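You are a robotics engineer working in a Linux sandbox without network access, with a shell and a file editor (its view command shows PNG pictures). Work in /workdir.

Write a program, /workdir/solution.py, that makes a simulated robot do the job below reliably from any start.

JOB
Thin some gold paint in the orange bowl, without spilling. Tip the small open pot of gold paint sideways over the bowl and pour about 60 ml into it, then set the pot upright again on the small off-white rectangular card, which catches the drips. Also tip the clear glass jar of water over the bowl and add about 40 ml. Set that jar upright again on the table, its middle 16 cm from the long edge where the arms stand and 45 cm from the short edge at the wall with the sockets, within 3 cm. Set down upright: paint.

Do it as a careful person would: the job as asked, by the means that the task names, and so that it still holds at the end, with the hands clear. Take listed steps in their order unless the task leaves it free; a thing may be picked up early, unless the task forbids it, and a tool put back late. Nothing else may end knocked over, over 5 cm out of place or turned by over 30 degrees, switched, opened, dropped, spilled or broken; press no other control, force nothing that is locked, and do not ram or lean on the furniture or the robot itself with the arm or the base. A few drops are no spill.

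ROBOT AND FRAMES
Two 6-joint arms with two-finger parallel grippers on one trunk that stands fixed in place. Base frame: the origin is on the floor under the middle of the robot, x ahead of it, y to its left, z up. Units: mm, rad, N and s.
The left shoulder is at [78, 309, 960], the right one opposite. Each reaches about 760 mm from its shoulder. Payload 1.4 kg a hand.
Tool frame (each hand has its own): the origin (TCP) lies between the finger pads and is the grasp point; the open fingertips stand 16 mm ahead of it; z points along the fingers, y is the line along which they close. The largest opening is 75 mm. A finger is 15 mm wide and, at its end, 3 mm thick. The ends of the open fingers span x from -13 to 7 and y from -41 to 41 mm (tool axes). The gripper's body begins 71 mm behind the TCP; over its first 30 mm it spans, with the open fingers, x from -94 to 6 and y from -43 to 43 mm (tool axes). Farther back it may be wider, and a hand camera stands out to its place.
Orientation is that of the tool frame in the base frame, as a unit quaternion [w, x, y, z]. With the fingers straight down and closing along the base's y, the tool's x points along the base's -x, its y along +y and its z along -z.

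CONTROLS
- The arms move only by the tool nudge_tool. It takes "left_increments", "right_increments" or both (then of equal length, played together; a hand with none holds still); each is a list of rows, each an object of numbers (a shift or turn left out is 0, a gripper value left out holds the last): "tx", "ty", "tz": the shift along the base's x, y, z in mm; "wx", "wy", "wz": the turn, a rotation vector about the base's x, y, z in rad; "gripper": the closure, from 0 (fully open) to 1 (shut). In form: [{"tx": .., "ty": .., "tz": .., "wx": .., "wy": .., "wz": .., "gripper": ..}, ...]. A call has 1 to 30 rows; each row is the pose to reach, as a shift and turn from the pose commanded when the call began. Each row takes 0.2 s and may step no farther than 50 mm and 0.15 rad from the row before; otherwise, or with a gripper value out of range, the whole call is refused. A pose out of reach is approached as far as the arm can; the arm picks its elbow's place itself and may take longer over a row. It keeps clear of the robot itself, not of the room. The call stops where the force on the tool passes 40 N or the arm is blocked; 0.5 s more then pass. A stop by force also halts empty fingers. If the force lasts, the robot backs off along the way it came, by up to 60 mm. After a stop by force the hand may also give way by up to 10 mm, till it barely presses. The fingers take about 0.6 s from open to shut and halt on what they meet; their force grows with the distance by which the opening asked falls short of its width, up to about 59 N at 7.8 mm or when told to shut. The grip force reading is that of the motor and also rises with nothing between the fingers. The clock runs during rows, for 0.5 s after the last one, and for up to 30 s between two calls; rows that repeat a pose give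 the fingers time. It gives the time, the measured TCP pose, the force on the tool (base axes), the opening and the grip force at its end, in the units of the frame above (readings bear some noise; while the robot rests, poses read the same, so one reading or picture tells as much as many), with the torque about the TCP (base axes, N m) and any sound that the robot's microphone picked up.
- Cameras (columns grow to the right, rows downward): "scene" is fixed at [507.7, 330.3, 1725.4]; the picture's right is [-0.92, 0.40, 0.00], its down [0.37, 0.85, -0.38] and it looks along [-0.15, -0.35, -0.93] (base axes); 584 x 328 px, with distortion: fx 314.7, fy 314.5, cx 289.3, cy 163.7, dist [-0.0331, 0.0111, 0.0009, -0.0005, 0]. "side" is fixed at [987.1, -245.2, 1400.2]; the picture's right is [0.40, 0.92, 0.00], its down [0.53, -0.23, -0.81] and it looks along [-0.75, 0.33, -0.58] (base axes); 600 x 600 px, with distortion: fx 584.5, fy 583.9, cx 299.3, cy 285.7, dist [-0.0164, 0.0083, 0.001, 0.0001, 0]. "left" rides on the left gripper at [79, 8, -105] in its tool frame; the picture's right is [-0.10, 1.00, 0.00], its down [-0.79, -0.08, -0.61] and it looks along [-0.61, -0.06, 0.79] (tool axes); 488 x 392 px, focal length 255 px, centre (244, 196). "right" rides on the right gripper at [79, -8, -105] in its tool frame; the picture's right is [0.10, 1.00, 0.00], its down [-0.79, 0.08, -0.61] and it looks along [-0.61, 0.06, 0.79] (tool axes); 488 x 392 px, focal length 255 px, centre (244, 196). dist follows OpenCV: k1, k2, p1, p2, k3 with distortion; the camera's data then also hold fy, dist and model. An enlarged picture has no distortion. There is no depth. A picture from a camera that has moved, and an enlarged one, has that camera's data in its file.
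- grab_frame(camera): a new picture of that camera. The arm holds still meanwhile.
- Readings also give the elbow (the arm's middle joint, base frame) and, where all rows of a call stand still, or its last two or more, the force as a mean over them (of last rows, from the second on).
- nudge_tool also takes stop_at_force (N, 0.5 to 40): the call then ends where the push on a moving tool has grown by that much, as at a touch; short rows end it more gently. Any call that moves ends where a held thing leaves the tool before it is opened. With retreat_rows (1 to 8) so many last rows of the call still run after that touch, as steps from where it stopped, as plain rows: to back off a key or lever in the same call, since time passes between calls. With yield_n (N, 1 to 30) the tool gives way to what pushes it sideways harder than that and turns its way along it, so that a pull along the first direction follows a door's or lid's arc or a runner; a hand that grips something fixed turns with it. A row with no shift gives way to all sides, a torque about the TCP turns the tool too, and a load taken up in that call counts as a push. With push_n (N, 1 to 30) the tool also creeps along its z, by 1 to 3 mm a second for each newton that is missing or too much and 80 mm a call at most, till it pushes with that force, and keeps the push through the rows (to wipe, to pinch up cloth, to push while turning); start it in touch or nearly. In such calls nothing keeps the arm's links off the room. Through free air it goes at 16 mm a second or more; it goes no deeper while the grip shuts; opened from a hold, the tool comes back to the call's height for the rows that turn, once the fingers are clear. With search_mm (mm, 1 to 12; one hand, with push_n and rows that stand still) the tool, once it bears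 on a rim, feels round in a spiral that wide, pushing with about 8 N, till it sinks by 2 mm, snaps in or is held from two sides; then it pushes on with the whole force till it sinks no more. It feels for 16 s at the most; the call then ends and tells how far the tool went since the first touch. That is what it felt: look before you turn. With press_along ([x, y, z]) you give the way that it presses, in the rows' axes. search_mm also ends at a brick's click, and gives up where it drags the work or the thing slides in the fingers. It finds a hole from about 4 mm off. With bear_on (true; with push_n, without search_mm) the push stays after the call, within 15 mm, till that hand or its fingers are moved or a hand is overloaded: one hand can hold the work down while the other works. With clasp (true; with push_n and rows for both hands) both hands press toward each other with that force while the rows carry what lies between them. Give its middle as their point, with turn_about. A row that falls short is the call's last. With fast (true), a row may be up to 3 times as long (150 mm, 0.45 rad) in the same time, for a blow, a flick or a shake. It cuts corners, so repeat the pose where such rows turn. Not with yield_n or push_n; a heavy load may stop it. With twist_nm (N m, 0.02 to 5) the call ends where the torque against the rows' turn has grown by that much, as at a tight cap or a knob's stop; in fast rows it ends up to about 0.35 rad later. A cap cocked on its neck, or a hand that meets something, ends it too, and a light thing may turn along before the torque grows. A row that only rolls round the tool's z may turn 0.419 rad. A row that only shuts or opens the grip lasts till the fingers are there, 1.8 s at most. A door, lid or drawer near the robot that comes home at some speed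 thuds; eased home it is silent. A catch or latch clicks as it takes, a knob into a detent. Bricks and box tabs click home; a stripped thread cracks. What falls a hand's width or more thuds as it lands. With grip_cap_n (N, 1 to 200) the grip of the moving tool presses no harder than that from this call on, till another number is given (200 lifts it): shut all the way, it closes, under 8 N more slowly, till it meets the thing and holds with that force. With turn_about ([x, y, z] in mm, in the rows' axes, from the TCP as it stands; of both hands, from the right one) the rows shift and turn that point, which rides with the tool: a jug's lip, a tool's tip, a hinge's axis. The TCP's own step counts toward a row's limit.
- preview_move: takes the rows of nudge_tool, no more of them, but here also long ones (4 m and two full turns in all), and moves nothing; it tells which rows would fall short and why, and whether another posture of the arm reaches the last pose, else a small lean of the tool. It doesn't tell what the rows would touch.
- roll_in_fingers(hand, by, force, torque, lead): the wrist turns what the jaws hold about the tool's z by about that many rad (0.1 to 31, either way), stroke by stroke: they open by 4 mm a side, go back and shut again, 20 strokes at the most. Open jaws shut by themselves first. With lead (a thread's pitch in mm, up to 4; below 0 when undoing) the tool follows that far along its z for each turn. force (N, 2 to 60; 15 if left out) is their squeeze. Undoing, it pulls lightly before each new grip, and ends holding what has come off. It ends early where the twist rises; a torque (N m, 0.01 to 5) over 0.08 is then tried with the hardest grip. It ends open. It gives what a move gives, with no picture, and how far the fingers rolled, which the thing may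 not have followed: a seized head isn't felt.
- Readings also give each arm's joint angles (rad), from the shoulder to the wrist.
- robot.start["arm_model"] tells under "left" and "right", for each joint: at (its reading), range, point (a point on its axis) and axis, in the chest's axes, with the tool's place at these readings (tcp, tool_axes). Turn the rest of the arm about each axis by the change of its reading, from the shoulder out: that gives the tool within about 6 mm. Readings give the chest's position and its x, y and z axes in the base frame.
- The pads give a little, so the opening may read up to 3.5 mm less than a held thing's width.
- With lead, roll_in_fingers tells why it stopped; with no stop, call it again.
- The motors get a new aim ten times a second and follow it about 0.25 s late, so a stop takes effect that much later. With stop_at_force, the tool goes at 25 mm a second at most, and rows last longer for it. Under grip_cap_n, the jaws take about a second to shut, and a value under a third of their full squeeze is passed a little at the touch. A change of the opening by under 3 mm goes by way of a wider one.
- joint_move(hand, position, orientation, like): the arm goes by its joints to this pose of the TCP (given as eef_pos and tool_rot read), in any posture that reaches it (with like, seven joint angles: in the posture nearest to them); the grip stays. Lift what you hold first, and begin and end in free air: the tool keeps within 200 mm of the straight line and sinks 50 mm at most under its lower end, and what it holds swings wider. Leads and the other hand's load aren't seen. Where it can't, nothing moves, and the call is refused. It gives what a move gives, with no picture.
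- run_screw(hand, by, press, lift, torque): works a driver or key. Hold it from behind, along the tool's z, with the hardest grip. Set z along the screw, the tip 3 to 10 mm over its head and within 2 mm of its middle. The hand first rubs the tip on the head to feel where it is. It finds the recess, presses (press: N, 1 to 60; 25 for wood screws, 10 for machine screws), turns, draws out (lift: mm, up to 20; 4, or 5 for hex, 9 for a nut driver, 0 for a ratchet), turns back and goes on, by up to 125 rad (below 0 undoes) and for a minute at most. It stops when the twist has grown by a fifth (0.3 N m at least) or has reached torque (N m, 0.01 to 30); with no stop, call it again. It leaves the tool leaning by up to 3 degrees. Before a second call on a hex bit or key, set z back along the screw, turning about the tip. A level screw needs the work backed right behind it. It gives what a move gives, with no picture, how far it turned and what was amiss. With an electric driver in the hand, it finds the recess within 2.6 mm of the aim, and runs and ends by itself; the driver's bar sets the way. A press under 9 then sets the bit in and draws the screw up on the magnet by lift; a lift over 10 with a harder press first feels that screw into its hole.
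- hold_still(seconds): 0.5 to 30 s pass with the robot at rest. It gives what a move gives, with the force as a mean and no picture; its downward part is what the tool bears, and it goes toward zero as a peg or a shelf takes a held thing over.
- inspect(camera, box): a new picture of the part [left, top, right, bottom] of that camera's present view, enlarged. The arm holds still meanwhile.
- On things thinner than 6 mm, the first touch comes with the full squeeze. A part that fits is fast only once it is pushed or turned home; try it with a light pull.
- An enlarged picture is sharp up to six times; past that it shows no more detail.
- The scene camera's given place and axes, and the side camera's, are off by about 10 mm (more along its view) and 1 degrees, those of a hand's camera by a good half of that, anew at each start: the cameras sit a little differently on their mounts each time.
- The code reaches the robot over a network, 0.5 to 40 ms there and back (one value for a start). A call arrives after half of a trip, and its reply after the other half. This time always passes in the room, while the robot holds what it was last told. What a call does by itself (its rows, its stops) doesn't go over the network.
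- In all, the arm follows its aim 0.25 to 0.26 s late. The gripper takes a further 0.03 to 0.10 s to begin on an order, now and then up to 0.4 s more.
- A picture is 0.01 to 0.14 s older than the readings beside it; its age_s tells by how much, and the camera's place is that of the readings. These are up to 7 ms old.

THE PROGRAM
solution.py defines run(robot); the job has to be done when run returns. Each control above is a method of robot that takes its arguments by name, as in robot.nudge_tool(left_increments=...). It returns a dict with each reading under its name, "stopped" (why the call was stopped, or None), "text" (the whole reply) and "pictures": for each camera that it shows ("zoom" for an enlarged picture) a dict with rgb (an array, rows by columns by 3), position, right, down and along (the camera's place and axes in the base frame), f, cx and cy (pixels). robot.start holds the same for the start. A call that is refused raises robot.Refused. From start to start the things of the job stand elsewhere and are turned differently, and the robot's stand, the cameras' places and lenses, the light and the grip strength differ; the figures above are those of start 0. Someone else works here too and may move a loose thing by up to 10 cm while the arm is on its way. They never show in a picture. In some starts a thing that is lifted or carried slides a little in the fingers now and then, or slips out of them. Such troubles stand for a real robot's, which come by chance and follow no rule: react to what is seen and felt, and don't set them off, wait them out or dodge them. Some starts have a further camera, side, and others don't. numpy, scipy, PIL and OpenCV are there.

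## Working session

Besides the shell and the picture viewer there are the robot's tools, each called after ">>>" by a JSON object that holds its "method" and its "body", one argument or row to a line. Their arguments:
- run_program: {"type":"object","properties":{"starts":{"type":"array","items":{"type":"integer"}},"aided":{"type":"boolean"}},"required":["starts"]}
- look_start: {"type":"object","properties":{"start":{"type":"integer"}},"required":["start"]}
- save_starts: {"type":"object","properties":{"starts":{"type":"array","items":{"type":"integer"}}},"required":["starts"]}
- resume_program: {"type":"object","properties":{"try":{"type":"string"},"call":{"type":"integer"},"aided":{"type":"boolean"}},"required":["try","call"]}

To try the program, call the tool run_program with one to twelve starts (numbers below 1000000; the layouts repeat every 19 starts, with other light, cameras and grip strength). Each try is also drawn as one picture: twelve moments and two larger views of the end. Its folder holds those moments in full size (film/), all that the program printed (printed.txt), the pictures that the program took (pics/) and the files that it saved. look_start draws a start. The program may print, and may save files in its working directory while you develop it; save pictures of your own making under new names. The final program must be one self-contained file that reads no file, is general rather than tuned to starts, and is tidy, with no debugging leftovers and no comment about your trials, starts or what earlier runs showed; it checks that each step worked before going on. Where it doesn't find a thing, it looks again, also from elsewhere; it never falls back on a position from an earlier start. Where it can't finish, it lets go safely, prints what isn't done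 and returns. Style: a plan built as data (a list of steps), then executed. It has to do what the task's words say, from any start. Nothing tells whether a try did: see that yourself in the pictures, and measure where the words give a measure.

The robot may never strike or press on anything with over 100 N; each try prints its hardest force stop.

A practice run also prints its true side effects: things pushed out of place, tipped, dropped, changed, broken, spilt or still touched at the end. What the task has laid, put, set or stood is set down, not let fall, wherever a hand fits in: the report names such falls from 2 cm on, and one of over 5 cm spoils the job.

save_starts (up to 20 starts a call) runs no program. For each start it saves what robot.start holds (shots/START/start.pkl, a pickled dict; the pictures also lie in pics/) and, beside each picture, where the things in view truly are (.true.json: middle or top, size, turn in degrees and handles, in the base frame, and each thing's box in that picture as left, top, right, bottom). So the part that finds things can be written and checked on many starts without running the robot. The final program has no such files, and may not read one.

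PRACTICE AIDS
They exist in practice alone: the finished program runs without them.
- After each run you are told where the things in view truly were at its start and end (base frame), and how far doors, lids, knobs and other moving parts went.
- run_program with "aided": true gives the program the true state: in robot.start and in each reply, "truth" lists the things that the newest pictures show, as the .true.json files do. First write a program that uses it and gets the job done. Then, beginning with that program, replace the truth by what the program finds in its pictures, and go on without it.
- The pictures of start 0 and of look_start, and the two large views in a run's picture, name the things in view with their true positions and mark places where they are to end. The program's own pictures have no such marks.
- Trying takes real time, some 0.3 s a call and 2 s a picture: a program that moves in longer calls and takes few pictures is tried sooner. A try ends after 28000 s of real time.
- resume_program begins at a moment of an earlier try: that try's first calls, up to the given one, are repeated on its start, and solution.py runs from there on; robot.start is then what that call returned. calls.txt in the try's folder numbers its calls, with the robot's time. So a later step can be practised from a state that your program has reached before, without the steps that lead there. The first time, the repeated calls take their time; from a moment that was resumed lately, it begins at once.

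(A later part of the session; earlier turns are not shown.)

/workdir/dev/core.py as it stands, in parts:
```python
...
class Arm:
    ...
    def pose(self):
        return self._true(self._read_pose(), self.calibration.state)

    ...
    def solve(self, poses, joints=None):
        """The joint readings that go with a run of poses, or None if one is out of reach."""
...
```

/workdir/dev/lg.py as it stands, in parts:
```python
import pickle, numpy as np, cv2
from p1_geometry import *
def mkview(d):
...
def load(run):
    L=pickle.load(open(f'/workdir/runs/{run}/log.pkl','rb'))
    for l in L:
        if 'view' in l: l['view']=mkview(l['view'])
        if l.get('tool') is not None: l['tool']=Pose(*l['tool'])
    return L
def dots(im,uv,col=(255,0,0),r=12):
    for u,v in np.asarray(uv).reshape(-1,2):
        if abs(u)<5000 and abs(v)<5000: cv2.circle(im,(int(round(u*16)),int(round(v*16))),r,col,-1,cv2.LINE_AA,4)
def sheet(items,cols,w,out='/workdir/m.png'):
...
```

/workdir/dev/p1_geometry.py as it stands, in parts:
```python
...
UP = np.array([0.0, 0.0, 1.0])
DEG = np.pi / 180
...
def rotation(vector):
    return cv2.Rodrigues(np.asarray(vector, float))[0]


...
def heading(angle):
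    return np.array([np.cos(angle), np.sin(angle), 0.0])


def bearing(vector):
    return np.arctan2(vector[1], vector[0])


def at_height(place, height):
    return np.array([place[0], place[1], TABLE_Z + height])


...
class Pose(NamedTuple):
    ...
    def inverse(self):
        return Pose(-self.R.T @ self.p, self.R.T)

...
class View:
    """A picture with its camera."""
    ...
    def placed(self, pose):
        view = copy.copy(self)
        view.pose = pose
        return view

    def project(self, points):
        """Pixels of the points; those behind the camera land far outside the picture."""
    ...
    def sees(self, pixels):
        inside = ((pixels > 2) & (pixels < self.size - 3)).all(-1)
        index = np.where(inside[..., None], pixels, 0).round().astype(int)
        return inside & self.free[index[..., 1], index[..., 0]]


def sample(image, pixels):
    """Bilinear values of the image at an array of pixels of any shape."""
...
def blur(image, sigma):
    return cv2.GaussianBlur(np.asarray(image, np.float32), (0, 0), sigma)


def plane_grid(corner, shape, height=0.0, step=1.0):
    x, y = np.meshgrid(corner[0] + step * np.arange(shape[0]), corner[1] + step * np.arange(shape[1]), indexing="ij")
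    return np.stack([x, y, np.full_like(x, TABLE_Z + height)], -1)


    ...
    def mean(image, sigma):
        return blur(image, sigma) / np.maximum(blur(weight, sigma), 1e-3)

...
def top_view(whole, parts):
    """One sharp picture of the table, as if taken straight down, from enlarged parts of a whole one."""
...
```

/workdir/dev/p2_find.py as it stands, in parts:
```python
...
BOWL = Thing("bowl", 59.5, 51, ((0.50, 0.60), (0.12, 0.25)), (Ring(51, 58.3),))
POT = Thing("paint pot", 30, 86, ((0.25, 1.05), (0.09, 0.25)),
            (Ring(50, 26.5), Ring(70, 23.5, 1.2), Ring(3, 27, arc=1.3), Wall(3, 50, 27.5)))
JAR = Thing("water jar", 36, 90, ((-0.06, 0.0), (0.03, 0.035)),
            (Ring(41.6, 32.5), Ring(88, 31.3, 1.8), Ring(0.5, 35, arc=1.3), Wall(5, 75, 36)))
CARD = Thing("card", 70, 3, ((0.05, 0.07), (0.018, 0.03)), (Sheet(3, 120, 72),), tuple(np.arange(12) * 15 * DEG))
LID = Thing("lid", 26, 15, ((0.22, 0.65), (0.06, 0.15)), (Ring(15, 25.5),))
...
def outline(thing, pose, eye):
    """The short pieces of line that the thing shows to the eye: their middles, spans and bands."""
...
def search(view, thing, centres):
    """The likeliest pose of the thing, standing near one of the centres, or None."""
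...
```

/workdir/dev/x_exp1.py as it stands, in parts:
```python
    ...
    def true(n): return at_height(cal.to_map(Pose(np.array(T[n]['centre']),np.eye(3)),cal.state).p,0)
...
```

>>> {"method": "run_program", "body": {
  "starts": [20,21,22,23,24,25,26,27,28,29,30,31],
  "aided": true
}}

```text
start 20: the program ran to its end; ended at 35 s after 17 calls; force stops 0; side effects: none; picture: runs/008_start20/film.png
truly, at the start (base frame, mm): poster paint jar middle [568.0, 73.0, 793.0], turned 158.0 degrees; bead bowl middle [535.0, -65.0, 775.0], turned 96.0 degrees; cardboard gift tag middle [574.0, 214.0, 751.0], turned 110.0 degrees; rinsing jar middle [410.0, -217.0, 795.0], turned 32.0 degrees; craft table front top [495.0, 70.0, 750.0], turned -90.0 degrees; lid middle [430.0, 220.0, 757.0], turned -90.0 degrees
truly, at the end (base frame, mm): poster paint jar middle [568.0, 73.0, 793.0], turned 158.0 degrees; bead bowl middle [535.0, -65.0, 775.0], turned 96.0 degrees; cardboard gift tag middle [574.0, 214.0, 751.0], turned 110.0 degrees; rinsing jar middle [410.0, -217.0, 795.0], turned 32.0 degrees; craft table front top [495.0, 70.0, 750.0], turned -90.0 degrees; socket switch middle [702.0, -658.0, 920.0], turned to 0.0 degrees (shut 0.0, open 16.0); lid middle [430.0, 220.0, 757.0], turned -90.0 degrees; loaded glue stick middle [803.0, -237.0, 868.0], turned 124.0 degrees; glue gun plug middle [790.0, -657.0, 920.0], turned 180.0 degrees; glue gun middle [781.0, -204.0, 778.0], turned 124.0 degrees; glue gun trigger middle [789.0, -217.0, 794.0], turned to -0.0 degrees (shut 0.0, open 16.0)
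truly, parts that move: socket switch turns from 0 (shut) to 16 (open) degrees: 0 at the start, 0 to 0 on the way, 0 at the end; glue gun switch slides from 0 (shut) to 9 (open) mm: -0 at the start, -0 to -0 on the way, -0 at the end; glue gun trigger turns from 0 (shut) to 16 (open) degrees: -0 at the start, -0 to -0 on the way, -0 at the end

start 21: the program ran to its end; ended at 29 s after 17 calls; force stops 0; side effects: none; picture: runs/008_start21/film.png
truly, at the start (base frame, mm): poster paint jar middle [446.0, 144.0, 793.0], turned 173.0 degrees; bead bowl middle [396.0, -10.0, 775.0], turned -107.0 degrees; cardboard gift tag middle [401.0, 359.0, 751.0], turned 43.0 degrees; rinsing jar middle [309.0, -177.0, 795.0], turned 24.0 degrees; craft table front top [395.0, 70.0, 750.0], turned -90.0 degrees; lid middle [330.0, 220.0, 757.0], turned -90.0 degrees; glue gun stand middle [643.0, -143.0, 766.0], turned to -0.0 degrees (shut 0.0, open 135.0); loaded glue stick middle [703.0, -237.0, 868.0], turned 124.0 degrees; glue gun middle [681.0, -204.0, 778.0], turned 124.0 degrees; glue gun trigger middle [689.0, -217.0, 794.0], turned to -0.0 degrees (shut 0.0, open 16.0)
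truly, at the end (base frame, mm): poster paint jar middle [446.0, 144.0, 793.0], turned 173.0 degrees; bead bowl middle [396.0, -10.0, 775.0], turned -107.0 degrees; cardboard gift tag middle [401.0, 359.0, 751.0], turned 43.0 degrees; rinsing jar middle [309.0, -177.0, 795.0], turned 24.0 degrees; craft table front top [395.0, 70.0, 750.0], turned -90.0 degrees; socket switch middle [602.0, -658.0, 920.0], turned to 0.0 degrees (shut 0.0, open 16.0); loaded glue stick middle [703.0, -237.0, 868.0], turned 124.0 degrees; lid middle [330.0, 220.0, 757.0], turned -90.0 degrees; glue gun middle [681.0, -204.0, 778.0], turned 124.0 degrees; glue gun trigger middle [689.0, -217.0, 794.0], turned to -0.0 degrees (shut 0.0, open 16.0); glue gun plug middle [690.0, -657.0, 920.0], turned 180.0 degrees; glue gun stand middle [643.0, -143.0, 766.0], turned to -0.0 degrees (shut 0.0, open 135.0); plain cardboard petal middle [604.0, 575.0, 751.0], turned -76.0 degrees
truly, parts that move: glue gun stand turns from 0 (shut) to 135 (open) degrees: -0 at the start, -0 to -0 on the way, -0 at the end; glue gun trigger turns from 0 (shut) to 16 (open) degrees: -0 at the start, -0 to -0 on the way, -0 at the end; socket switch turns from 0 (shut) to 16 (open) degrees: 0 at the start, 0 to 0 on the way, 0 at the end; glue gun switch slides from 0 (shut) to 9 (open) mm: -0 at the start, -0 to -0 on the way, -0 at the end

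start 22: the program ran to its end; ended at 28 s after 17 calls; force stops 0; side effects: none; picture: runs/008_start22/film.png
truly, at the start (base frame, mm): poster paint jar middle [504.0, 88.0, 793.0], turned 29.0 degrees; bead bowl middle [514.0, -149.0, 775.0], turned 27.0 degrees; cardboard gift tag middle [543.0, 256.0, 751.0], turned 110.0 degrees; rinsing jar middle [382.0, -245.0, 795.0], turned -88.0 degrees; craft table front top [445.0, 20.0, 750.0], turned -90.0 degrees; lid middle [380.0, 170.0, 757.0], turned -90.0 degrees
truly, at the end (base frame, mm): poster paint jar middle [504.0, 88.0, 793.0], turned 29.0 degrees; bead bowl middle [514.0, -149.0, 775.0], turned 27.0 degrees; cardboard gift tag middle [543.0, 256.0, 751.0], turned 110.0 degrees; rinsing jar middle [382.0, -245.0, 795.0], turned -88.0 degrees; craft table front top [445.0, 20.0, 750.0], turned -90.0 degrees; glue gun switch middle [725.0, -278.0, 839.0], slid to -0.0 (shut 0.0, open 9.0); loaded glue stick middle [753.0, -287.0, 868.0], turned 124.0 degrees; glue gun middle [731.0, -254.0, 778.0], turned 124.0 degrees; glue gun stand middle [693.0, -193.0, 766.0], turned to -0.0 degrees (shut 0.0, open 135.0); socket switch middle [652.0, -708.0, 920.0], turned to 0.0 degrees (shut 0.0, open 16.0); lid middle [380.0, 170.0, 757.0], turned -90.0 degrees; glue gun plug middle [740.0, -707.0, 920.0], turned 180.0 degrees
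truly, parts that move: glue gun switch slides from 0 (shut) to 9 (open) mm: -0 at the start, -0 to -0 on the way, -0 at the end; glue gun stand turns from 0 (shut) to 135 (open) degrees: -0 at the start, -0 to -0 on the way, -0 at the end; glue gun trigger turns from 0 (shut) to 16 (open) degrees: -0 at the start, -0 to -0 on the way, -0 at the end; socket switch turns from 0 (shut) to 16 (open) degrees: 0 at the start, 0 to 0 on the way, 0 at the end

start 23: the program ran to its end; ended at 33 s after 17 calls; force stops 0; side effects: none; picture: runs/008_start23/film.png
truly, at the start (base frame, mm): poster paint jar middle [394.0, 49.0, 793.0], turned 51.0 degrees; bead bowl middle [472.0, -87.0, 775.0], turned 14.0 degrees; cardboard gift tag middle [505.0, 191.0, 751.0], turned 114.0 degrees; rinsing jar middle [367.0, -307.0, 795.0], turned -168.0 degrees; craft table front top [445.0, 20.0, 750.0], turned -90.0 degrees; lid middle [380.0, 170.0, 757.0], turned -90.0 degrees
truly, at the end (base frame, mm): poster paint jar middle [394.0, 49.0, 793.0], turned 51.0 degrees; bead bowl middle [472.0, -87.0, 775.0], turned 14.0 degrees; cardboard gift tag middle [505.0, 191.0, 751.0], turned 114.0 degrees; rinsing jar middle [367.0, -307.0, 795.0], turned -168.0 degrees; craft table front top [445.0, 20.0, 750.0], turned -90.0 degrees; loaded glue stick middle [753.0, -287.0, 868.0], turned 124.0 degrees; lid middle [380.0, 170.0, 757.0], turned -90.0 degrees; glue gun middle [731.0, -254.0, 778.0], turned 124.0 degrees; socket switch middle [652.0, -708.0, 920.0], turned to 0.0 degrees (shut 0.0, open 16.0); glue gun stand middle [693.0, -193.0, 766.0], turned to -0.0 degrees (shut 0.0, open 135.0)
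truly, parts that move: glue gun stand turns from 0 (shut) to 135 (open) degrees: -0 at the start, -0 to -0 on the way, -0 at the end; glue gun trigger turns from 0 (shut) to 16 (open) degrees: -0 at the start, -0 to -0 on the way, -0 at the end; socket switch turns from 0 (shut) to 16 (open) degrees: 0 at the start, 0 to 0 on the way, 0 at the end

start 24: the program ran to its end; ended at 34 s after 17 calls; force stops 0; side effects: none; picture: runs/008_start24/film.png
truly, at the start (base frame, mm): poster paint jar middle [450.0, 100.0, 793.0], turned -90.0 degrees; bead bowl middle [433.0, -28.0, 775.0], turned -59.0 degrees; cardboard gift tag middle [438.0, 299.0, 751.0], turned 66.0 degrees; rinsing jar middle [357.0, -315.0, 795.0], turned 80.0 degrees; craft table front top [395.0, 70.0, 750.0], turned -90.0 degrees; lid middle [330.0, 220.0, 757.0], turned -90.0 degrees; glue gun stand middle [643.0, -143.0, 766.0], turned to -0.0 degrees (shut 0.0, open 135.0); loaded glue stick middle [703.0, -237.0, 868.0], turned 124.0 degrees; glue gun middle [681.0, -204.0, 778.0], turned 124.0 degrees; plain cardboard petal middle [604.0, 575.0, 751.0], turned -76.0 degrees; glue gun trigger middle [689.0, -217.0, 794.0], turned to -0.0 degrees (shut 0.0, open 16.0)
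truly, at the end (base frame, mm): poster paint jar middle [450.0, 100.0, 793.0], turned -90.0 degrees; bead bowl middle [433.0, -28.0, 775.0], turned -59.0 degrees; cardboard gift tag middle [438.0, 299.0, 751.0], turned 66.0 degrees; rinsing jar middle [357.0, -315.0, 795.0], turned 80.0 degrees; craft table front top [395.0, 70.0, 750.0], turned -90.0 degrees; socket switch middle [602.0, -658.0, 920.0], turned to 0.0 degrees (shut 0.0, open 16.0); loaded glue stick middle [703.0, -237.0, 868.0], turned 124.0 degrees; lid middle [330.0, 220.0, 757.0], turned -90.0 degrees; glue gun middle [681.0, -204.0, 778.0], turned 124.0 degrees; glue gun plug middle [690.0, -657.0, 920.0], turned 180.0 degrees; glue gun stand middle [643.0, -143.0, 766.0], turned to -0.0 degrees (shut 0.0, open 135.0); plain cardboard petal middle [604.0, 575.0, 751.0], turned -76.0 degrees
truly, parts that move: glue gun stand turns from 0 (shut) to 135 (open) degrees: -0 at the start, -0 to -0 on the way, -0 at the end; glue gun trigger turns from 0 (shut) to 16 (open) degrees: -0 at the start, -0 to -0 on the way, -0 at the end; socket switch turns from 0 (shut) to 16 (open) degrees: 0 at the start, 0 to 0 on the way, 0 at the end; glue gun switch slides from 0 (shut) to 9 (open) mm: -0 at the start, -0 to -0 on the way, -0 at the end

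start 25: the program ran to its end; ended at 27 s after 17 calls; force stops 0; side effects: none; picture: runs/008_start25/film.png
truly, at the start (base frame, mm): poster paint jar middle [517.0, 79.0, 793.0], turned 90.0 degrees; bead bowl middle [487.0, -78.0, 775.0], turned 52.0 degrees; cardboard gift tag middle [467.0, 225.0, 751.0], turned -46.0 degrees; rinsing jar middle [358.0, -275.0, 795.0], turned 144.0 degrees; craft table front top [395.0, 70.0, 750.0], turned -90.0 degrees; lid middle [330.0, 220.0, 757.0], turned -90.0 degrees; glue gun stand middle [643.0, -143.0, 766.0], turned to -0.0 degrees (shut 0.0, open 135.0); loaded glue stick middle [703.0, -237.0, 868.0], turned 124.0 degrees; glue gun middle [681.0, -204.0, 778.0], turned 124.0 degrees; plain cardboard petal middle [604.0, 575.0, 751.0], turned -76.0 degrees; glue gun trigger middle [689.0, -217.0, 794.0], turned to -0.0 degrees (shut 0.0, open 16.0)
truly, at the end (base frame, mm): poster paint jar middle [517.0, 79.0, 793.0], turned 90.0 degrees; bead bowl middle [487.0, -78.0, 775.0], turned 52.0 degrees; cardboard gift tag middle [467.0, 225.0, 751.0], turned -46.0 degrees; rinsing jar middle [358.0, -275.0, 795.0], turned 144.0 degrees; craft table front top [395.0, 70.0, 750.0], turned -90.0 degrees; socket switch middle [602.0, -658.0, 920.0], turned to 0.0 degrees (shut 0.0, open 16.0); loaded glue stick middle [703.0, -237.0, 868.0], turned 124.0 degrees; lid middle [330.0, 220.0, 757.0], turned -90.0 degrees; glue gun middle [681.0, -204.0, 778.0], turned 124.0 degrees; glue gun plug middle [690.0, -657.0, 920.0], turned 180.0 degrees; glue gun trigger middle [689.0, -217.0, 794.0], turned to -0.0 degrees (shut 0.0, open 16.0); glue gun stand middle [643.0, -143.0, 766.0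], turned to -0.0 degrees (shut 0.0, open 135.0); plain cardboard petal middle [604.0, 575.0, 751.0], turned -76.0 degrees
truly, parts that move: glue gun stand turns from 0 (shut) to 135 (open) degrees: -0 at the start, -0 to -0 on the way, -0 at the end; glue gun trigger turns from 0 (shut) to 16 (open) degrees: -0 at the start, -0 to -0 on the way, -0 at the end; socket switch turns from 0 (shut) to 16 (open) degrees: 0 at the start, 0 to 0 on the way, 0 at the end; glue gun switch slides from 0 (shut) to 9 (open) mm: -0 at the start, -0 to -0 on the way, -0 at the end

start 26: the program ran to its end; ended at 34 s after 17 calls; force stops 0; side effects: none; picture: runs/008_start26/film.png
truly, at the start (base frame, mm): poster paint jar middle [512.0, -27.0, 793.0], turned 156.0 degrees; bead bowl middle [351.0, -91.0, 775.0], turned -26.0 degrees; cardboard gift tag middle [467.0, 205.0, 751.0], turned -101.0 degrees; rinsing jar middle [334.0, -357.0, 795.0], turned 54.0 degrees; craft table front top [395.0, 20.0, 750.0], turned -90.0 degrees; lid middle [330.0, 170.0, 757.0], turned -90.0 degrees; glue gun stand middle [643.0, -193.0, 766.0], turned to -0.0 degrees (shut 0.0, open 135.0); loaded glue stick middle [703.0, -287.0, 868.0], turned 124.0 degrees; glue gun middle [681.0, -254.0, 778.0], turned 124.0 degrees
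truly, at the end (base frame, mm): poster paint jar middle [512.0, -27.0, 793.0], turned 156.0 degrees; bead bowl middle [351.0, -91.0, 775.0], turned -26.0 degrees; cardboard gift tag middle [467.0, 205.0, 751.0], turned -101.0 degrees; rinsing jar middle [334.0, -357.0, 795.0], turned 54.0 degrees; craft table front top [395.0, 20.0, 750.0], turned -90.0 degrees; loaded glue stick middle [703.0, -287.0, 868.0], turned 124.0 degrees; glue gun middle [681.0, -254.0, 778.0], turned 124.0 degrees; glue gun trigger middle [689.0, -267.0, 794.0], turned to -0.0 degrees (shut 0.0, open 16.0); glue gun stand middle [643.0, -193.0, 766.0], turned to -0.0 degrees (shut 0.0, open 135.0); lid middle [330.0, 170.0, 757.0], turned -90.0 degrees; socket switch middle [602.0, -708.0, 920.0], turned to 0.0 degrees (shut 0.0, open 16.0); plain cardboard petal middle [604.0, 525.0, 751.0], turned -76.0 degrees; glue gun plug middle [690.0, -707.0, 920.0], turned 180.0 degrees
truly, parts that move: glue gun stand turns from 0 (shut) to 135 (open) degrees: -0 at the start, -0 to -0 on the way, -0 at the end; socket switch turns from 0 (shut) to 16 (open) degrees: 0 at the start, 0 to 0 on the way, 0 at the end; glue gun trigger turns from 0 (shut) to 16 (open) degrees: -0 at the start, -0 to -0 on the way, -0 at the end

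start 27: the program ran to its end; ended at 26 s after 17 calls; force stops 0; side effects: none; picture: runs/008_start27/film.png
truly, at the start (base frame, mm): poster paint jar middle [471.0, 97.0, 793.0], turned -179.0 degrees; bead bowl middle [325.0, -58.0, 775.0], turned -77.0 degrees; cardboard gift tag middle [448.0, 259.0, 751.0], turned 61.0 degrees; rinsing jar middle [329.0, -213.0, 795.0], turned 155.0 degrees; craft table front top [395.0, 70.0, 750.0], turned -90.0 degrees; lid middle [330.0, 220.0, 757.0], turned -90.0 degrees
truly, at the end (base frame, mm): poster paint jar middle [471.0, 97.0, 793.0], turned -179.0 degrees; bead bowl middle [325.0, -58.0, 775.0], turned -77.0 degrees; cardboard gift tag middle [448.0, 259.0, 751.0], turned 61.0 degrees; rinsing jar middle [329.0, -213.0, 795.0], turned 155.0 degrees; craft table front top [395.0, 70.0, 750.0], turned -90.0 degrees; socket switch middle [602.0, -658.0, 920.0], turned to 0.0 degrees (shut 0.0, open 16.0); lid middle [330.0, 220.0, 757.0], turned -90.0 degrees; glue gun switch middle [675.0, -228.0, 839.0], slid to -0.0 (shut 0.0, open 9.0); loaded glue stick middle [703.0, -237.0, 868.0], turned 124.0 degrees; glue gun middle [681.0, -204.0, 778.0], turned 124.0 degrees; glue gun plug middle [690.0, -657.0, 920.0], turned 180.0 degrees; glue gun stand middle [643.0, -142.0, 766.0], turned to -0.0 degrees (shut 0.0, open 135.0); plain cardboard petal middle [603.0, 575.0, 751.0], turned -76.0 degrees
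truly, parts that move: socket switch turns from 0 (shut) to 16 (open) degrees: 0 at the start, 0 to 0 on the way, 0 at the end; glue gun switch slides from 0 (shut) to 9 (open) mm: -0 at the start, -0 to -0 on the way, -0 at the end; glue gun trigger turns from 0 (shut) to 16 (open) degrees: -0 at the start, -0 to -0 on the way, -0 at the end; glue gun stand turns from 0 (shut) to 135 (open) degrees: -0 at the start, -0 to -0 on the way, -0 at the end

start 28: the program ran to its end; ended at 30 s after 17 calls; force stops 0; side effects: none; picture: runs/008_start28/film.png
truly, at the start (base frame, mm): poster paint jar middle [614.0, 76.0, 793.0], turned 120.0 degrees; bead bowl middle [469.0, -35.0, 775.0], turned -104.0 degrees; cardboard gift tag middle [573.0, 246.0, 751.0], turned 39.0 degrees; rinsing jar middle [450.0, -288.0, 795.0], turned -113.0 degrees; craft table front top [495.0, 70.0, 750.0], turned -90.0 degrees; lid middle [430.0, 220.0, 757.0], turned -90.0 degrees
truly, at the end (base frame, mm): poster paint jar middle [614.0, 76.0, 793.0], turned 120.0 degrees; bead bowl middle [469.0, -35.0, 775.0], turned -104.0 degrees; cardboard gift tag middle [573.0, 246.0, 751.0], turned 39.0 degrees; rinsing jar middle [450.0, -288.0, 795.0], turned -113.0 degrees; craft table front top [495.0, 70.0, 750.0], turned -90.0 degrees; lid middle [430.0, 220.0, 757.0], turned -90.0 degrees; loaded glue stick middle [803.0, -237.0, 868.0], turned 124.0 degrees
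truly, parts that move: socket switch turns from 0 (shut) to 16 (open) degrees: 0 at the start, 0 to 0 on the way, 0 at the end

start 29: the program ran to its end; ended at 29 s after 17 calls; force stops 0; side effects: none; picture: runs/008_start29/film.png
truly, at the start (base frame, mm): poster paint jar middle [490.0, 86.0, 793.0], turned -13.0 degrees; bead bowl middle [455.0, -57.0, 775.0], turned 94.0 degrees; cardboard gift tag middle [523.0, 226.0, 751.0], turned 65.0 degrees; rinsing jar middle [415.0, -302.0, 795.0], turned 11.0 degrees; craft table front top [445.0, 70.0, 750.0], turned -90.0 degrees; lid middle [380.0, 220.0, 757.0], turned -90.0 degrees
truly, at the end (base frame, mm): poster paint jar middle [490.0, 86.0, 793.0], turned -13.0 degrees; bead bowl middle [455.0, -57.0, 775.0], turned 94.0 degrees; cardboard gift tag middle [523.0, 226.0, 751.0], turned 65.0 degrees; rinsing jar middle [415.0, -302.0, 795.0], turned 11.0 degrees; craft table front top [445.0, 70.0, 750.0], turned -90.0 degrees; lid middle [380.0, 220.0, 757.0], turned -90.0 degrees; socket switch middle [652.0, -658.0, 920.0], turned to 0.0 degrees (shut 0.0, open 16.0); loaded glue stick middle [753.0, -237.0, 868.0], turned 124.0 degrees; glue gun middle [731.0, -204.0, 778.0], turned 124.0 degrees; glue gun trigger middle [739.0, -217.0, 794.0], turned to -0.0 degrees (shut 0.0, open 16.0); glue gun plug middle [740.0, -657.0, 920.0], turned 180.0 degrees; glue gun stand middle [693.0, -143.0, 766.0], turned to -0.0 degrees (shut 0.0, open 135.0)
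truly, parts that move: socket switch turns from 0 (shut) to 16 (open) degrees: 0 at the start, 0 to 0 on the way, 0 at the end; glue gun switch slides from 0 (shut) to 9 (open) mm: -0 at the start, -0 to -0 on the way, -0 at the end; glue gun trigger turns from 0 (shut) to 16 (open) degrees: -0 at the start, -0 to -0 on the way, -0 at the end; glue gun stand turns from 0 (shut) to 135 (open) degrees: -0 at the start, -0 to -0 on the way, -0 at the end

start 30: the program ran to its end; ended at 26 s after 17 calls; force stops 0; side effects: none; picture: runs/008_start30/film.png
truly, at the start (base frame, mm): poster paint jar middle [434.0, 92.0, 793.0], turned -142.0 degrees; bead bowl middle [482.0, -56.0, 775.0], turned 152.0 degrees; cardboard gift tag middle [429.0, 326.0, 751.0], turned -114.0 degrees; rinsing jar middle [326.0, -276.0, 795.0], turned -68.0 degrees; craft table front top [395.0, 70.0, 750.0], turned -90.0 degrees; lid middle [330.0, 220.0, 757.0], turned -90.0 degrees; glue gun stand middle [643.0, -143.0, 766.0], turned to -0.0 degrees (shut 0.0, open 135.0); plain cardboard petal middle [604.0, 575.0, 751.0], turned -76.0 degrees; loaded glue stick middle [703.0, -237.0, 868.0], turned 124.0 degrees; glue gun middle [681.0, -204.0, 778.0], turned 124.0 degrees
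truly, at the end (base frame, mm): poster paint jar middle [434.0, 92.0, 793.0], turned -142.0 degrees; bead bowl middle [482.0, -56.0, 775.0], turned 152.0 degrees; cardboard gift tag middle [429.0, 326.0, 751.0], turned -114.0 degrees; rinsing jar middle [326.0, -276.0, 795.0], turned -68.0 degrees; craft table front top [395.0, 70.0, 750.0], turned -90.0 degrees; loaded glue stick middle [703.0, -237.0, 868.0], turned 124.0 degrees; socket switch middle [602.0, -658.0, 920.0], turned to 0.0 degrees (shut 0.0, open 16.0); lid middle [330.0, 220.0, 757.0], turned -90.0 degrees; glue gun middle [681.0, -204.0, 778.0], turned 124.0 degrees; glue gun stand middle [643.0, -143.0, 766.0], turned to -0.0 degrees (shut 0.0, open 135.0); glue gun plug middle [690.0, -657.0, 920.0], turned 180.0 degrees; plain cardboard petal middle [604.0, 575.0, 751.0], turned -76.0 degrees
truly, parts that move: glue gun stand turns from 0 (shut) to 135 (open) degrees: -0 at the start, -0 to -0 on the way, -0 at the end; socket switch turns from 0 (shut) to 16 (open) degrees: 0 at the start, 0 to 0 on the way, 0 at the end; glue gun switch slides from 0 (shut) to 9 (open) mm: -0 at the start, -0 to -0 on the way, -0 at the end; glue gun trigger turns from 0 (shut) to 16 (open) degrees: -0 at the start, -0 to -0 on the way, -0 at the end

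start 31: the program ran to its end; ended at 27 s after 17 calls; force stops 0; side effects: none; picture: runs/008_start31/film.png
truly, at the start (base frame, mm): poster paint jar middle [497.0, 146.0, 793.0], turned 43.0 degrees; bead bowl middle [499.0, 17.0, 775.0], turned 103.0 degrees; cardboard gift tag middle [388.0, 380.0, 751.0], turned -124.0 degrees; rinsing jar middle [359.0, -168.0, 795.0], turned -95.0 degrees; craft table front top [395.0, 120.0, 750.0], turned -90.0 degrees; lid middle [330.0, 270.0, 757.0], turned -90.0 degrees; glue gun stand middle [643.0, -93.0, 766.0], turned to -0.0 degrees (shut 0.0, open 135.0); loaded glue stick middle [703.0, -187.0, 868.0], turned 124.0 degrees; glue gun middle [681.0, -154.0, 778.0], turned 124.0 degrees; glue gun trigger middle [689.0, -167.0, 794.0], turned to -0.0 degrees (shut 0.0, open 16.0)
truly, at the end (base frame, mm): poster paint jar middle [497.0, 146.0, 793.0], turned 43.0 degrees; bead bowl middle [499.0, 17.0, 775.0], turned 103.0 degrees; cardboard gift tag middle [388.0, 380.0, 751.0], turned -124.0 degrees; rinsing jar middle [359.0, -168.0, 795.0], turned -95.0 degrees; craft table front top [395.0, 120.0, 750.0], turned -90.0 degrees; socket switch middle [602.0, -608.0, 920.0], turned to 0.0 degrees (shut 0.0, open 16.0); lid middle [330.0, 270.0, 757.0], turned -90.0 degrees; glue gun plug middle [690.0, -607.0, 920.0], turned 180.0 degrees; loaded glue stick middle [703.0, -187.0, 868.0], turned 124.0 degrees; glue gun middle [681.0, -154.0, 778.0], turned 124.0 degrees; glue gun trigger middle [689.0, -167.0, 794.0], turned to -0.0 degrees (shut 0.0, open 16.0); glue gun cord middle [800.0, -463.0, 760.0]; glue gun stand middle [643.0, -93.0, 766.0], turned to -0.0 degrees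 (shut 0.0, open 135.0)
truly, parts that move: glue gun stand turns from 0 (shut) to 135 (open) degrees: -0 at the start, -0 to -0 on the way, -0 at the end; glue gun trigger turns from 0 (shut) to 16 (open) degrees: -0 at the start, -0 to -0 on the way, -0 at the end; socket switch turns from 0 (shut) to 16 (open) degrees: 0 at the start, 0 to 0 on the way, 0 at the end; glue gun switch slides from 0 (shut) to 9 (open) mm: -0 at the start, -0 to -0 on the way, -0 at the end
```

```bash
ls /workdir/runs
```

```text
002_start12
003_start0
005_start0
005_start13
005_start4
006_start0
007_start0
008_start20
008_start21
008_start22
008_start23
008_start24
008_start25
008_start26
008_start27
008_start28
008_start29
008_start30
008_start31
```

```bash
cd /workdir/dev; sed -i 's/^from p1_geometry import \*/from core import */' lg.py; cat > t_scene.py <<'E'
from lg import *
import time,sys,json
np.set_printoptions(precision=1,suppress=True,linewidth=170)
N={'poster paint jar':POT,'bead bowl':BOWL,'cardboard gift tag':CARD,'rinsing jar':JAR,'lid':LID}
ims=[]
for s in range(20,32):
    L=load(f'008_start{s}'); top=top_view(L[0]['view'],[l['view'] for l in L if l['tag']=='tile'])
    T={t['name']:t for t in json.load(open(f'../shots/{s}/pics/000_scene.true.json'))['things']}
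    T.update({t['name']:t for t in L[0]['truth']})
    C=plane_grid((250,-600),(130,280),step=4).reshape(-1,3); im=top.rgb.copy(); out=[]; t0=time.time()
    for n,th in N.items():
        r=search(top,th,C); r.sort(key=lambda x:-x[0].score)
        tr=np.array(T[n]['centre'][:2])
        out.append(f"{th.name[:5]} {r[0][0].pose.p[:2]-tr} "+' '.join(f'{a.score:.2f}/{c:.2f}' for a,c in r))
        dots(im,top.project(outline(th,r[0][0].pose,top.pose.p)[0]),r=14)
    print(s,f'{time.time()-t0:.0f}s',' | '.join(out))
    ims.append((s,im))
sheet(ims[:6],2,800)
E
python3 t_scene.py
```

```text
20 2s paint [-24.4  16.7] 0.62/0.80 0.42/0.25 | bowl [-25.8  19.1] 0.85/0.84 0.57/0.54 0.43/0.36 | card [-23.8  16.6] 0.66/0.84 0.41/0.52 0.32/0.43 | water [-26.4  23.7] 0.67/0.73 0.42/0.25 0.22/0.19 | lid [-21.9  18.8] 0.82/0.97 0.80/0.36 0.38/0.13
21 2s paint [-5.9 11.9] 0.60/0.96 0.44/0.28 | bowl [-7.2  9.1] 0.81/0.84 0.38/0.51 0.36/0.38 | card [-5.4 15.7] 0.72/0.93 0.50/0.45 0.48/0.56 | water [-6.8  5.7] 0.56/0.68 0.45/0.32 0.19/0.15 | lid [114.2 -70.7] 0.82/0.35 0.81/0.96
22 3s paint [-30.2 -14.7] 0.68/0.80 0.42/0.31 | bowl [-31.1 -12.4] 0.86/0.80 0.53/0.50 0.48/0.34 | card [-31.  -18.4] 0.65/0.88 0.37/0.50 0.24/0.44 | water [-31.  -11.9] 0.63/0.59 0.43/0.24 0.24/0.22 | lid [  93.6 -102.3] 0.82/0.32 0.82/0.87
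23 4s paint [21.  -2.7] 0.55/0.68 0.43/0.26 0.32/0.13 | bowl [21.4 -4.7] 0.83/0.83 0.72/0.59 0.44/0.44 | card [22.1 -2.7] 0.74/0.77 0.44/0.44 0.42/0.49 | water [21.3 -7.6] 0.60/0.49 0.45/0.30 0.21/0.29 | lid [21.8 -3.2] 0.84/0.97 0.78/0.39 0.37/0.18
24 2s paint [-6.4 -1.6] 0.74/0.82 0.40/0.18 | bowl [-7.6 -2.7] 0.83/0.80 0.69/0.59 0.47/0.35 | card [-5.5 -3. ] 0.76/0.90 0.56/0.61 0.28/0.45 | water [-8.6 -2.1] 0.63/0.68 0.43/0.25 0.15/0.15 | lid [-5.7 -2.1] 0.82/0.96 0.82/0.25
25 2s paint [-17.9   2. ] 0.60/0.72 0.26/0.13 | bowl [-17.6   1.6] 0.83/0.76 0.60/0.55 0.53/0.39 | card [-20.9  -1.3] 0.70/0.92 0.41/0.43 0.40/0.60 | water [-15.8   2.8] 0.69/0.55 0.30/0.28 0.20/0.14 | lid [ 169.1 -122. ] 0.82/0.34 0.81/0.24 0.21/0.17
26 3s paint [ 13.7 -26.5] 0.62/0.70 | bowl [ 15.8 -27.8] 0.86/0.80 0.53/0.52 0.49/0.27 | card [ 15.5 -28. ] 0.65/0.91 0.46/0.44 0.34/0.46 | water [ 14.8 -24.8] 0.67/0.76 0.28/0.20 0.18/0.19 | lid [ 198.8 -210.8] 0.78/0.41 0.78/0.31 0.35/0.16
27 4s paint [10.7  7.1] 0.61/0.86 0.46/0.29 0.30/0.12 | bowl [11.   4.5] 0.81/0.82 0.61/0.55 0.48/0.35 | card [9.9 8.3] 0.77/0.91 0.52/0.51 0.33/0.47 | water [13.4  3.4] 0.61/0.74 0.29/0.14 0.22/0.18 | lid [ 156.7 -121.8] 0.83/0.32 0.82/0.94
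28 3s paint [  7.8 -19.4] 0.59/0.76 0.33/0.12 0.21/0.14 | bowl [ 10.6 -21.7] 0.86/0.77 0.59/0.46 0.40/0.28 | card [  7.4 -22.3] 0.68/0.93 0.52/0.54 0.35/0.45 | water [ 11.8 -19.5] 0.69/0.78 0.20/0.18 0.19/0.14 | lid [ 199.1 -146.7] 0.82/0.33 0.76/0.20 0.45/0.19
29 3s paint [-5.5 -6.5] 0.63/0.78 0.26/0.12 | bowl [-2.2 -8.2] 0.81/0.86 0.51/0.57 0.46/0.39 | card [-7.8 -6.3] 0.76/0.91 0.48/0.59 0.34/0.42 | water [  0.8 -10.7] 0.62/0.68 0.36/0.24 0.20/0.19 | lid [ 109.3 -136. ] 0.80/0.38 0.79/0.72 0.32/0.14
30 3s paint [ -7.1 -13.8] 0.63/0.76 0.41/0.55 | bowl [ -6.8 -15.9] 0.84/0.82 0.64/0.54 0.36/0.31 | card [ -8.6 -11.4] 0.80/0.95 0.52/0.52 0.31/0.44 | water [ -7.3 -20.6] 0.57/0.54 0.24/0.23 0.23/0.20 | lid [ -9.  -12.4] 0.84/0.66 0.68/0.36 0.33/0.15
31 3s paint [-21.2  12.2] 0.61/0.82 0.47/0.32 0.27/0.12 | bowl [-23.2  13.2] 0.86/0.79 0.66/0.49 0.51/0.35 | card [-16.6  15.7] 0.77/0.93 0.55/0.55 0.48/0.44 | water [-27.   17.3] 0.66/0.65 0.47/0.25 0.21/0.16 | lid [ 155.2 -118.2] 0.83/0.36 0.80/0.89 0.32/0.20
```

View /workdir/m.png

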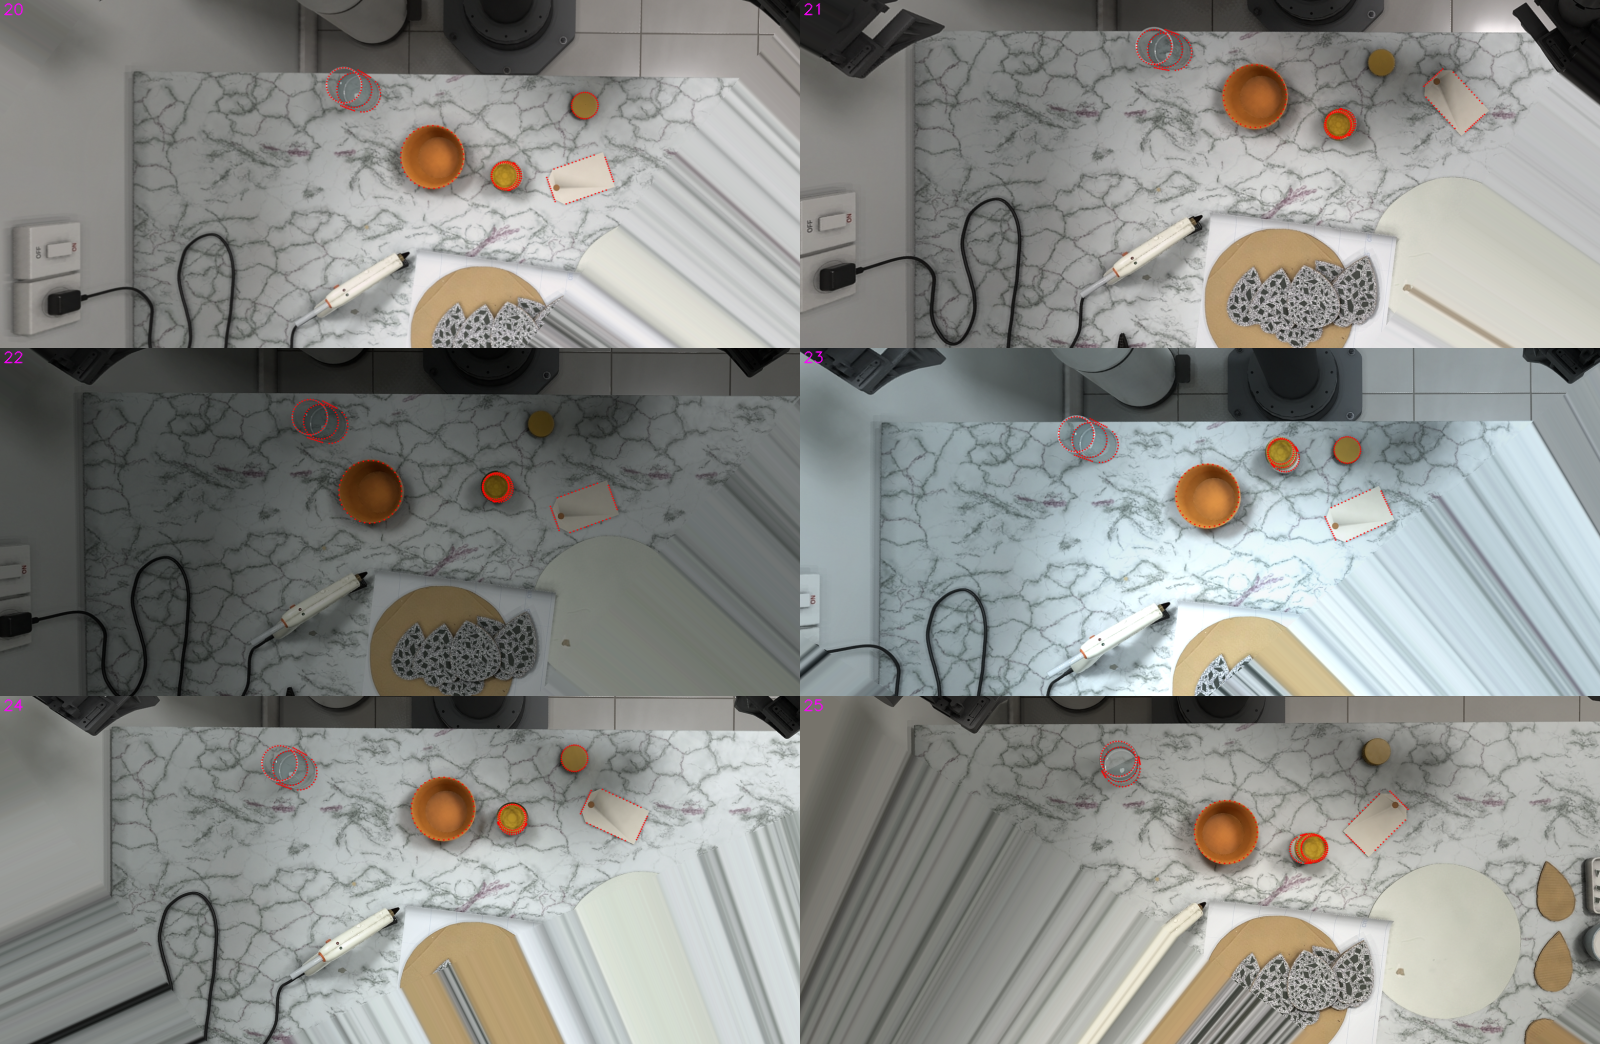

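```bash
cd /workdir/dev; cat > t_wall.py <<'E'
from lg import *
ims=[]
for s in (20,22,25,26,28,31):
    L=load(f'008_start{s}')
    for l in L[-3:]: ims.append((f"{s} {l['tag']} {l['n']}",l['view'].rgb))
    v=L[-1]['view']; g=plane_grid((200,-900),(480,600)); px=v.project(g); im=sample(v.rgb,px)*v.sees(px)[...,None]; ims.append(('rect',im.astype(np.uint8)))
sheet(ims,4,360)
E
python3 t_wall.py
```

```text
(no output)
```

View /workdir/m.png

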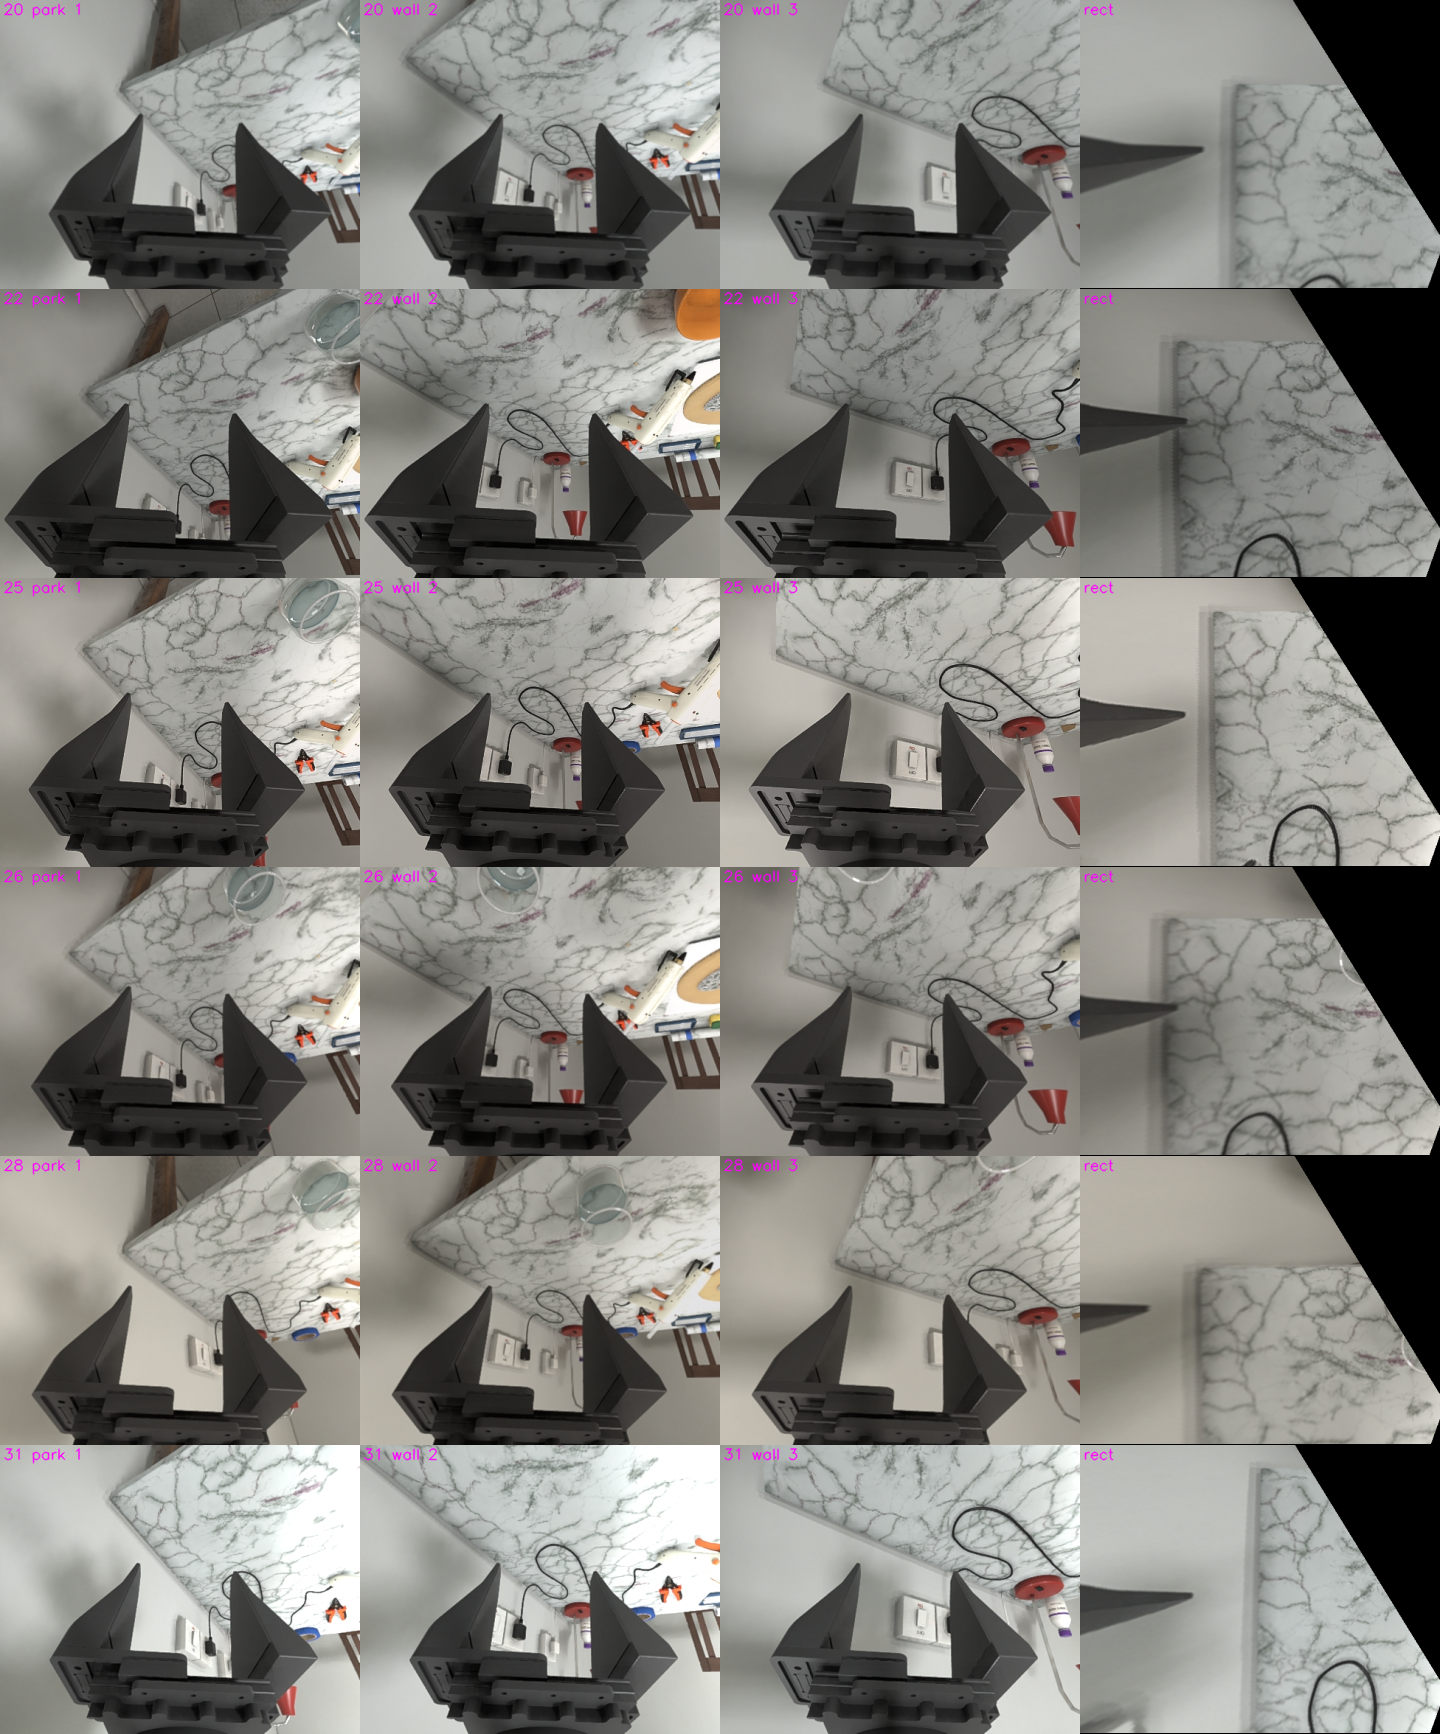

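```bash
cd /workdir/dev; cat >> p2_find.py <<'E'


class Edge(NamedTuple):
    point: np.ndarray
    inward: np.ndarray


def table_edge(view, near, inward, reach, length, turns):
    """The straight line at which the table's veins end, within reach of a point, or None."""
    shade = blur(np.log(view.rgb.mean(-1) + 12), 1.0)
    depths, strip = np.arange(-reach, reach), 18
    best, edge = 0.3, None
    for turn in turns:
        normal = rotation(turn * UP) @ inward
        along = np.arange(-length / 2, length / 2, 3)[:, None] * np.cross(UP, normal)
        pixels = view.project(near + depths[:, None, None] * normal + along)
        shown = view.sees(pixels[:, 1:]) & view.sees(pixels[:, :-1])
        veined = (np.abs(np.diff(sample(shade, pixels))).clip(0, 0.08) * shown).sum(1) / np.maximum(shown.sum(1), 1)
        means = np.convolve(np.where(shown.mean(1) > 0.3, veined, np.nan), np.ones(strip) / strip, "valid")
        steps = np.nan_to_num((means[strip:] - means[:-strip]) / (means[strip:] + means[:-strip] + 0.01))
        if steps.max() > best:
            best, edge = steps.max(), Edge(near + depths[steps.argmax() + strip] * normal, normal)
    table_edge.best=best
    return edge
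E
cat p1_geometry.py p2_find.py p3_arm.py > core.py
cat > t_edge.py <<'E'
from lg import *
import time,sys,json
np.set_printoptions(precision=1,suppress=True,linewidth=170)
N={'poster paint jar':POT,'bead bowl':BOWL,'cardboard gift tag':CARD,'rinsing jar':JAR}
for s in range(20,32):
    L=load(f'008_start{s}'); top=top_view(L[0]['view'],[l['view'] for l in L if l['tag']=='tile'])
    T={t['name']:t for t in json.load(open(f'../shots/{s}/pics/000_scene.true.json'))['things']}
    T.update({t['name']:t for t in L[0]['truth']})
    C=plane_grid((250,-600),(130,280),step=4).reshape(-1,3)
    a=np.array([search(top,th,C)[0][0].pose.p[:2] for th in N.values()])@[1,1j]; b=np.array([T[n]['centre'][:2] for n in N])@[1,1j]
    k=np.polyfit(a,b,1); tab=np.array(T['craft table front']['top'])
    tr=lambda p:np.polyval(k,p[0]+1j*p[1])
    e=table_edge(top,at_height((360,-100),0),heading(0),160,900,np.arange(-10,10.1,0.5)*DEG); s1=table_edge.best
    o=[]
    for v in (top,L[-3]['view'],L[-2]['view'],L[-1]['view']):
        inw=np.cross(UP,e.inward)
        w=table_edge(v,e.point+110*e.inward-550*inw,inw,230,180,[0])
        o.append(None if w is None else (round(tr(w.point).imag-(tab[1]-750),1),round(float(table_edge.best),2)))
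    print(s,'long',round(tr(e.point).real-(tab[0]-125),1),round((bearing(e.inward)+np.angle(k[0]))/DEG,1),round(float(s1),2),'short',*[None if x is None else (float(x[0]),x[1]) for x in o])
st=pickle.load(open('../shots/0/start.pkl','rb'))
v=View(st['pictures']['left']); w,x,y,z=st['left_tool_rot']; tool=Pose(np.array(st['left_eef_pos']),Rotation.from_quat([x,y,z,w]).as_matrix())
v=v.placed(tool.inverse()@v.pose)
for u in ((170,168),(318,157),(37,300),(483,318),(175,345),(325,305),(100,365),(430,365),(252,308),(390,305)):
    r=v.pose.R@np.linalg.solve(v.K,[*u,1]); print(u,v.pose.p+r*(6-v.pose.p[0])/r[0],v.pose.p+r*(-15-v.pose.p[0])/r[0])
print([round(pickle.load(open(f'../shots/{i}/start.pkl','rb'))['pictures'][s]['f']) for i in range(19) for s in ('left','right')])
print({pickle.load(open(f'../shots/{i}/start.pkl','rb'))['pictures'][s]['rgb'].shape for i in range(38) for s in ('left','right','scene')})
E
python3 t_edge.py
```

```text
Traceback (most recent call last):
  File "/workdir/dev/t_edge.py", line 16, in <module>
    inw=np.cross(UP,e.inward)
                    ^^^^^^^^
AttributeError: 'NoneType' object has no attribute 'inward'
```

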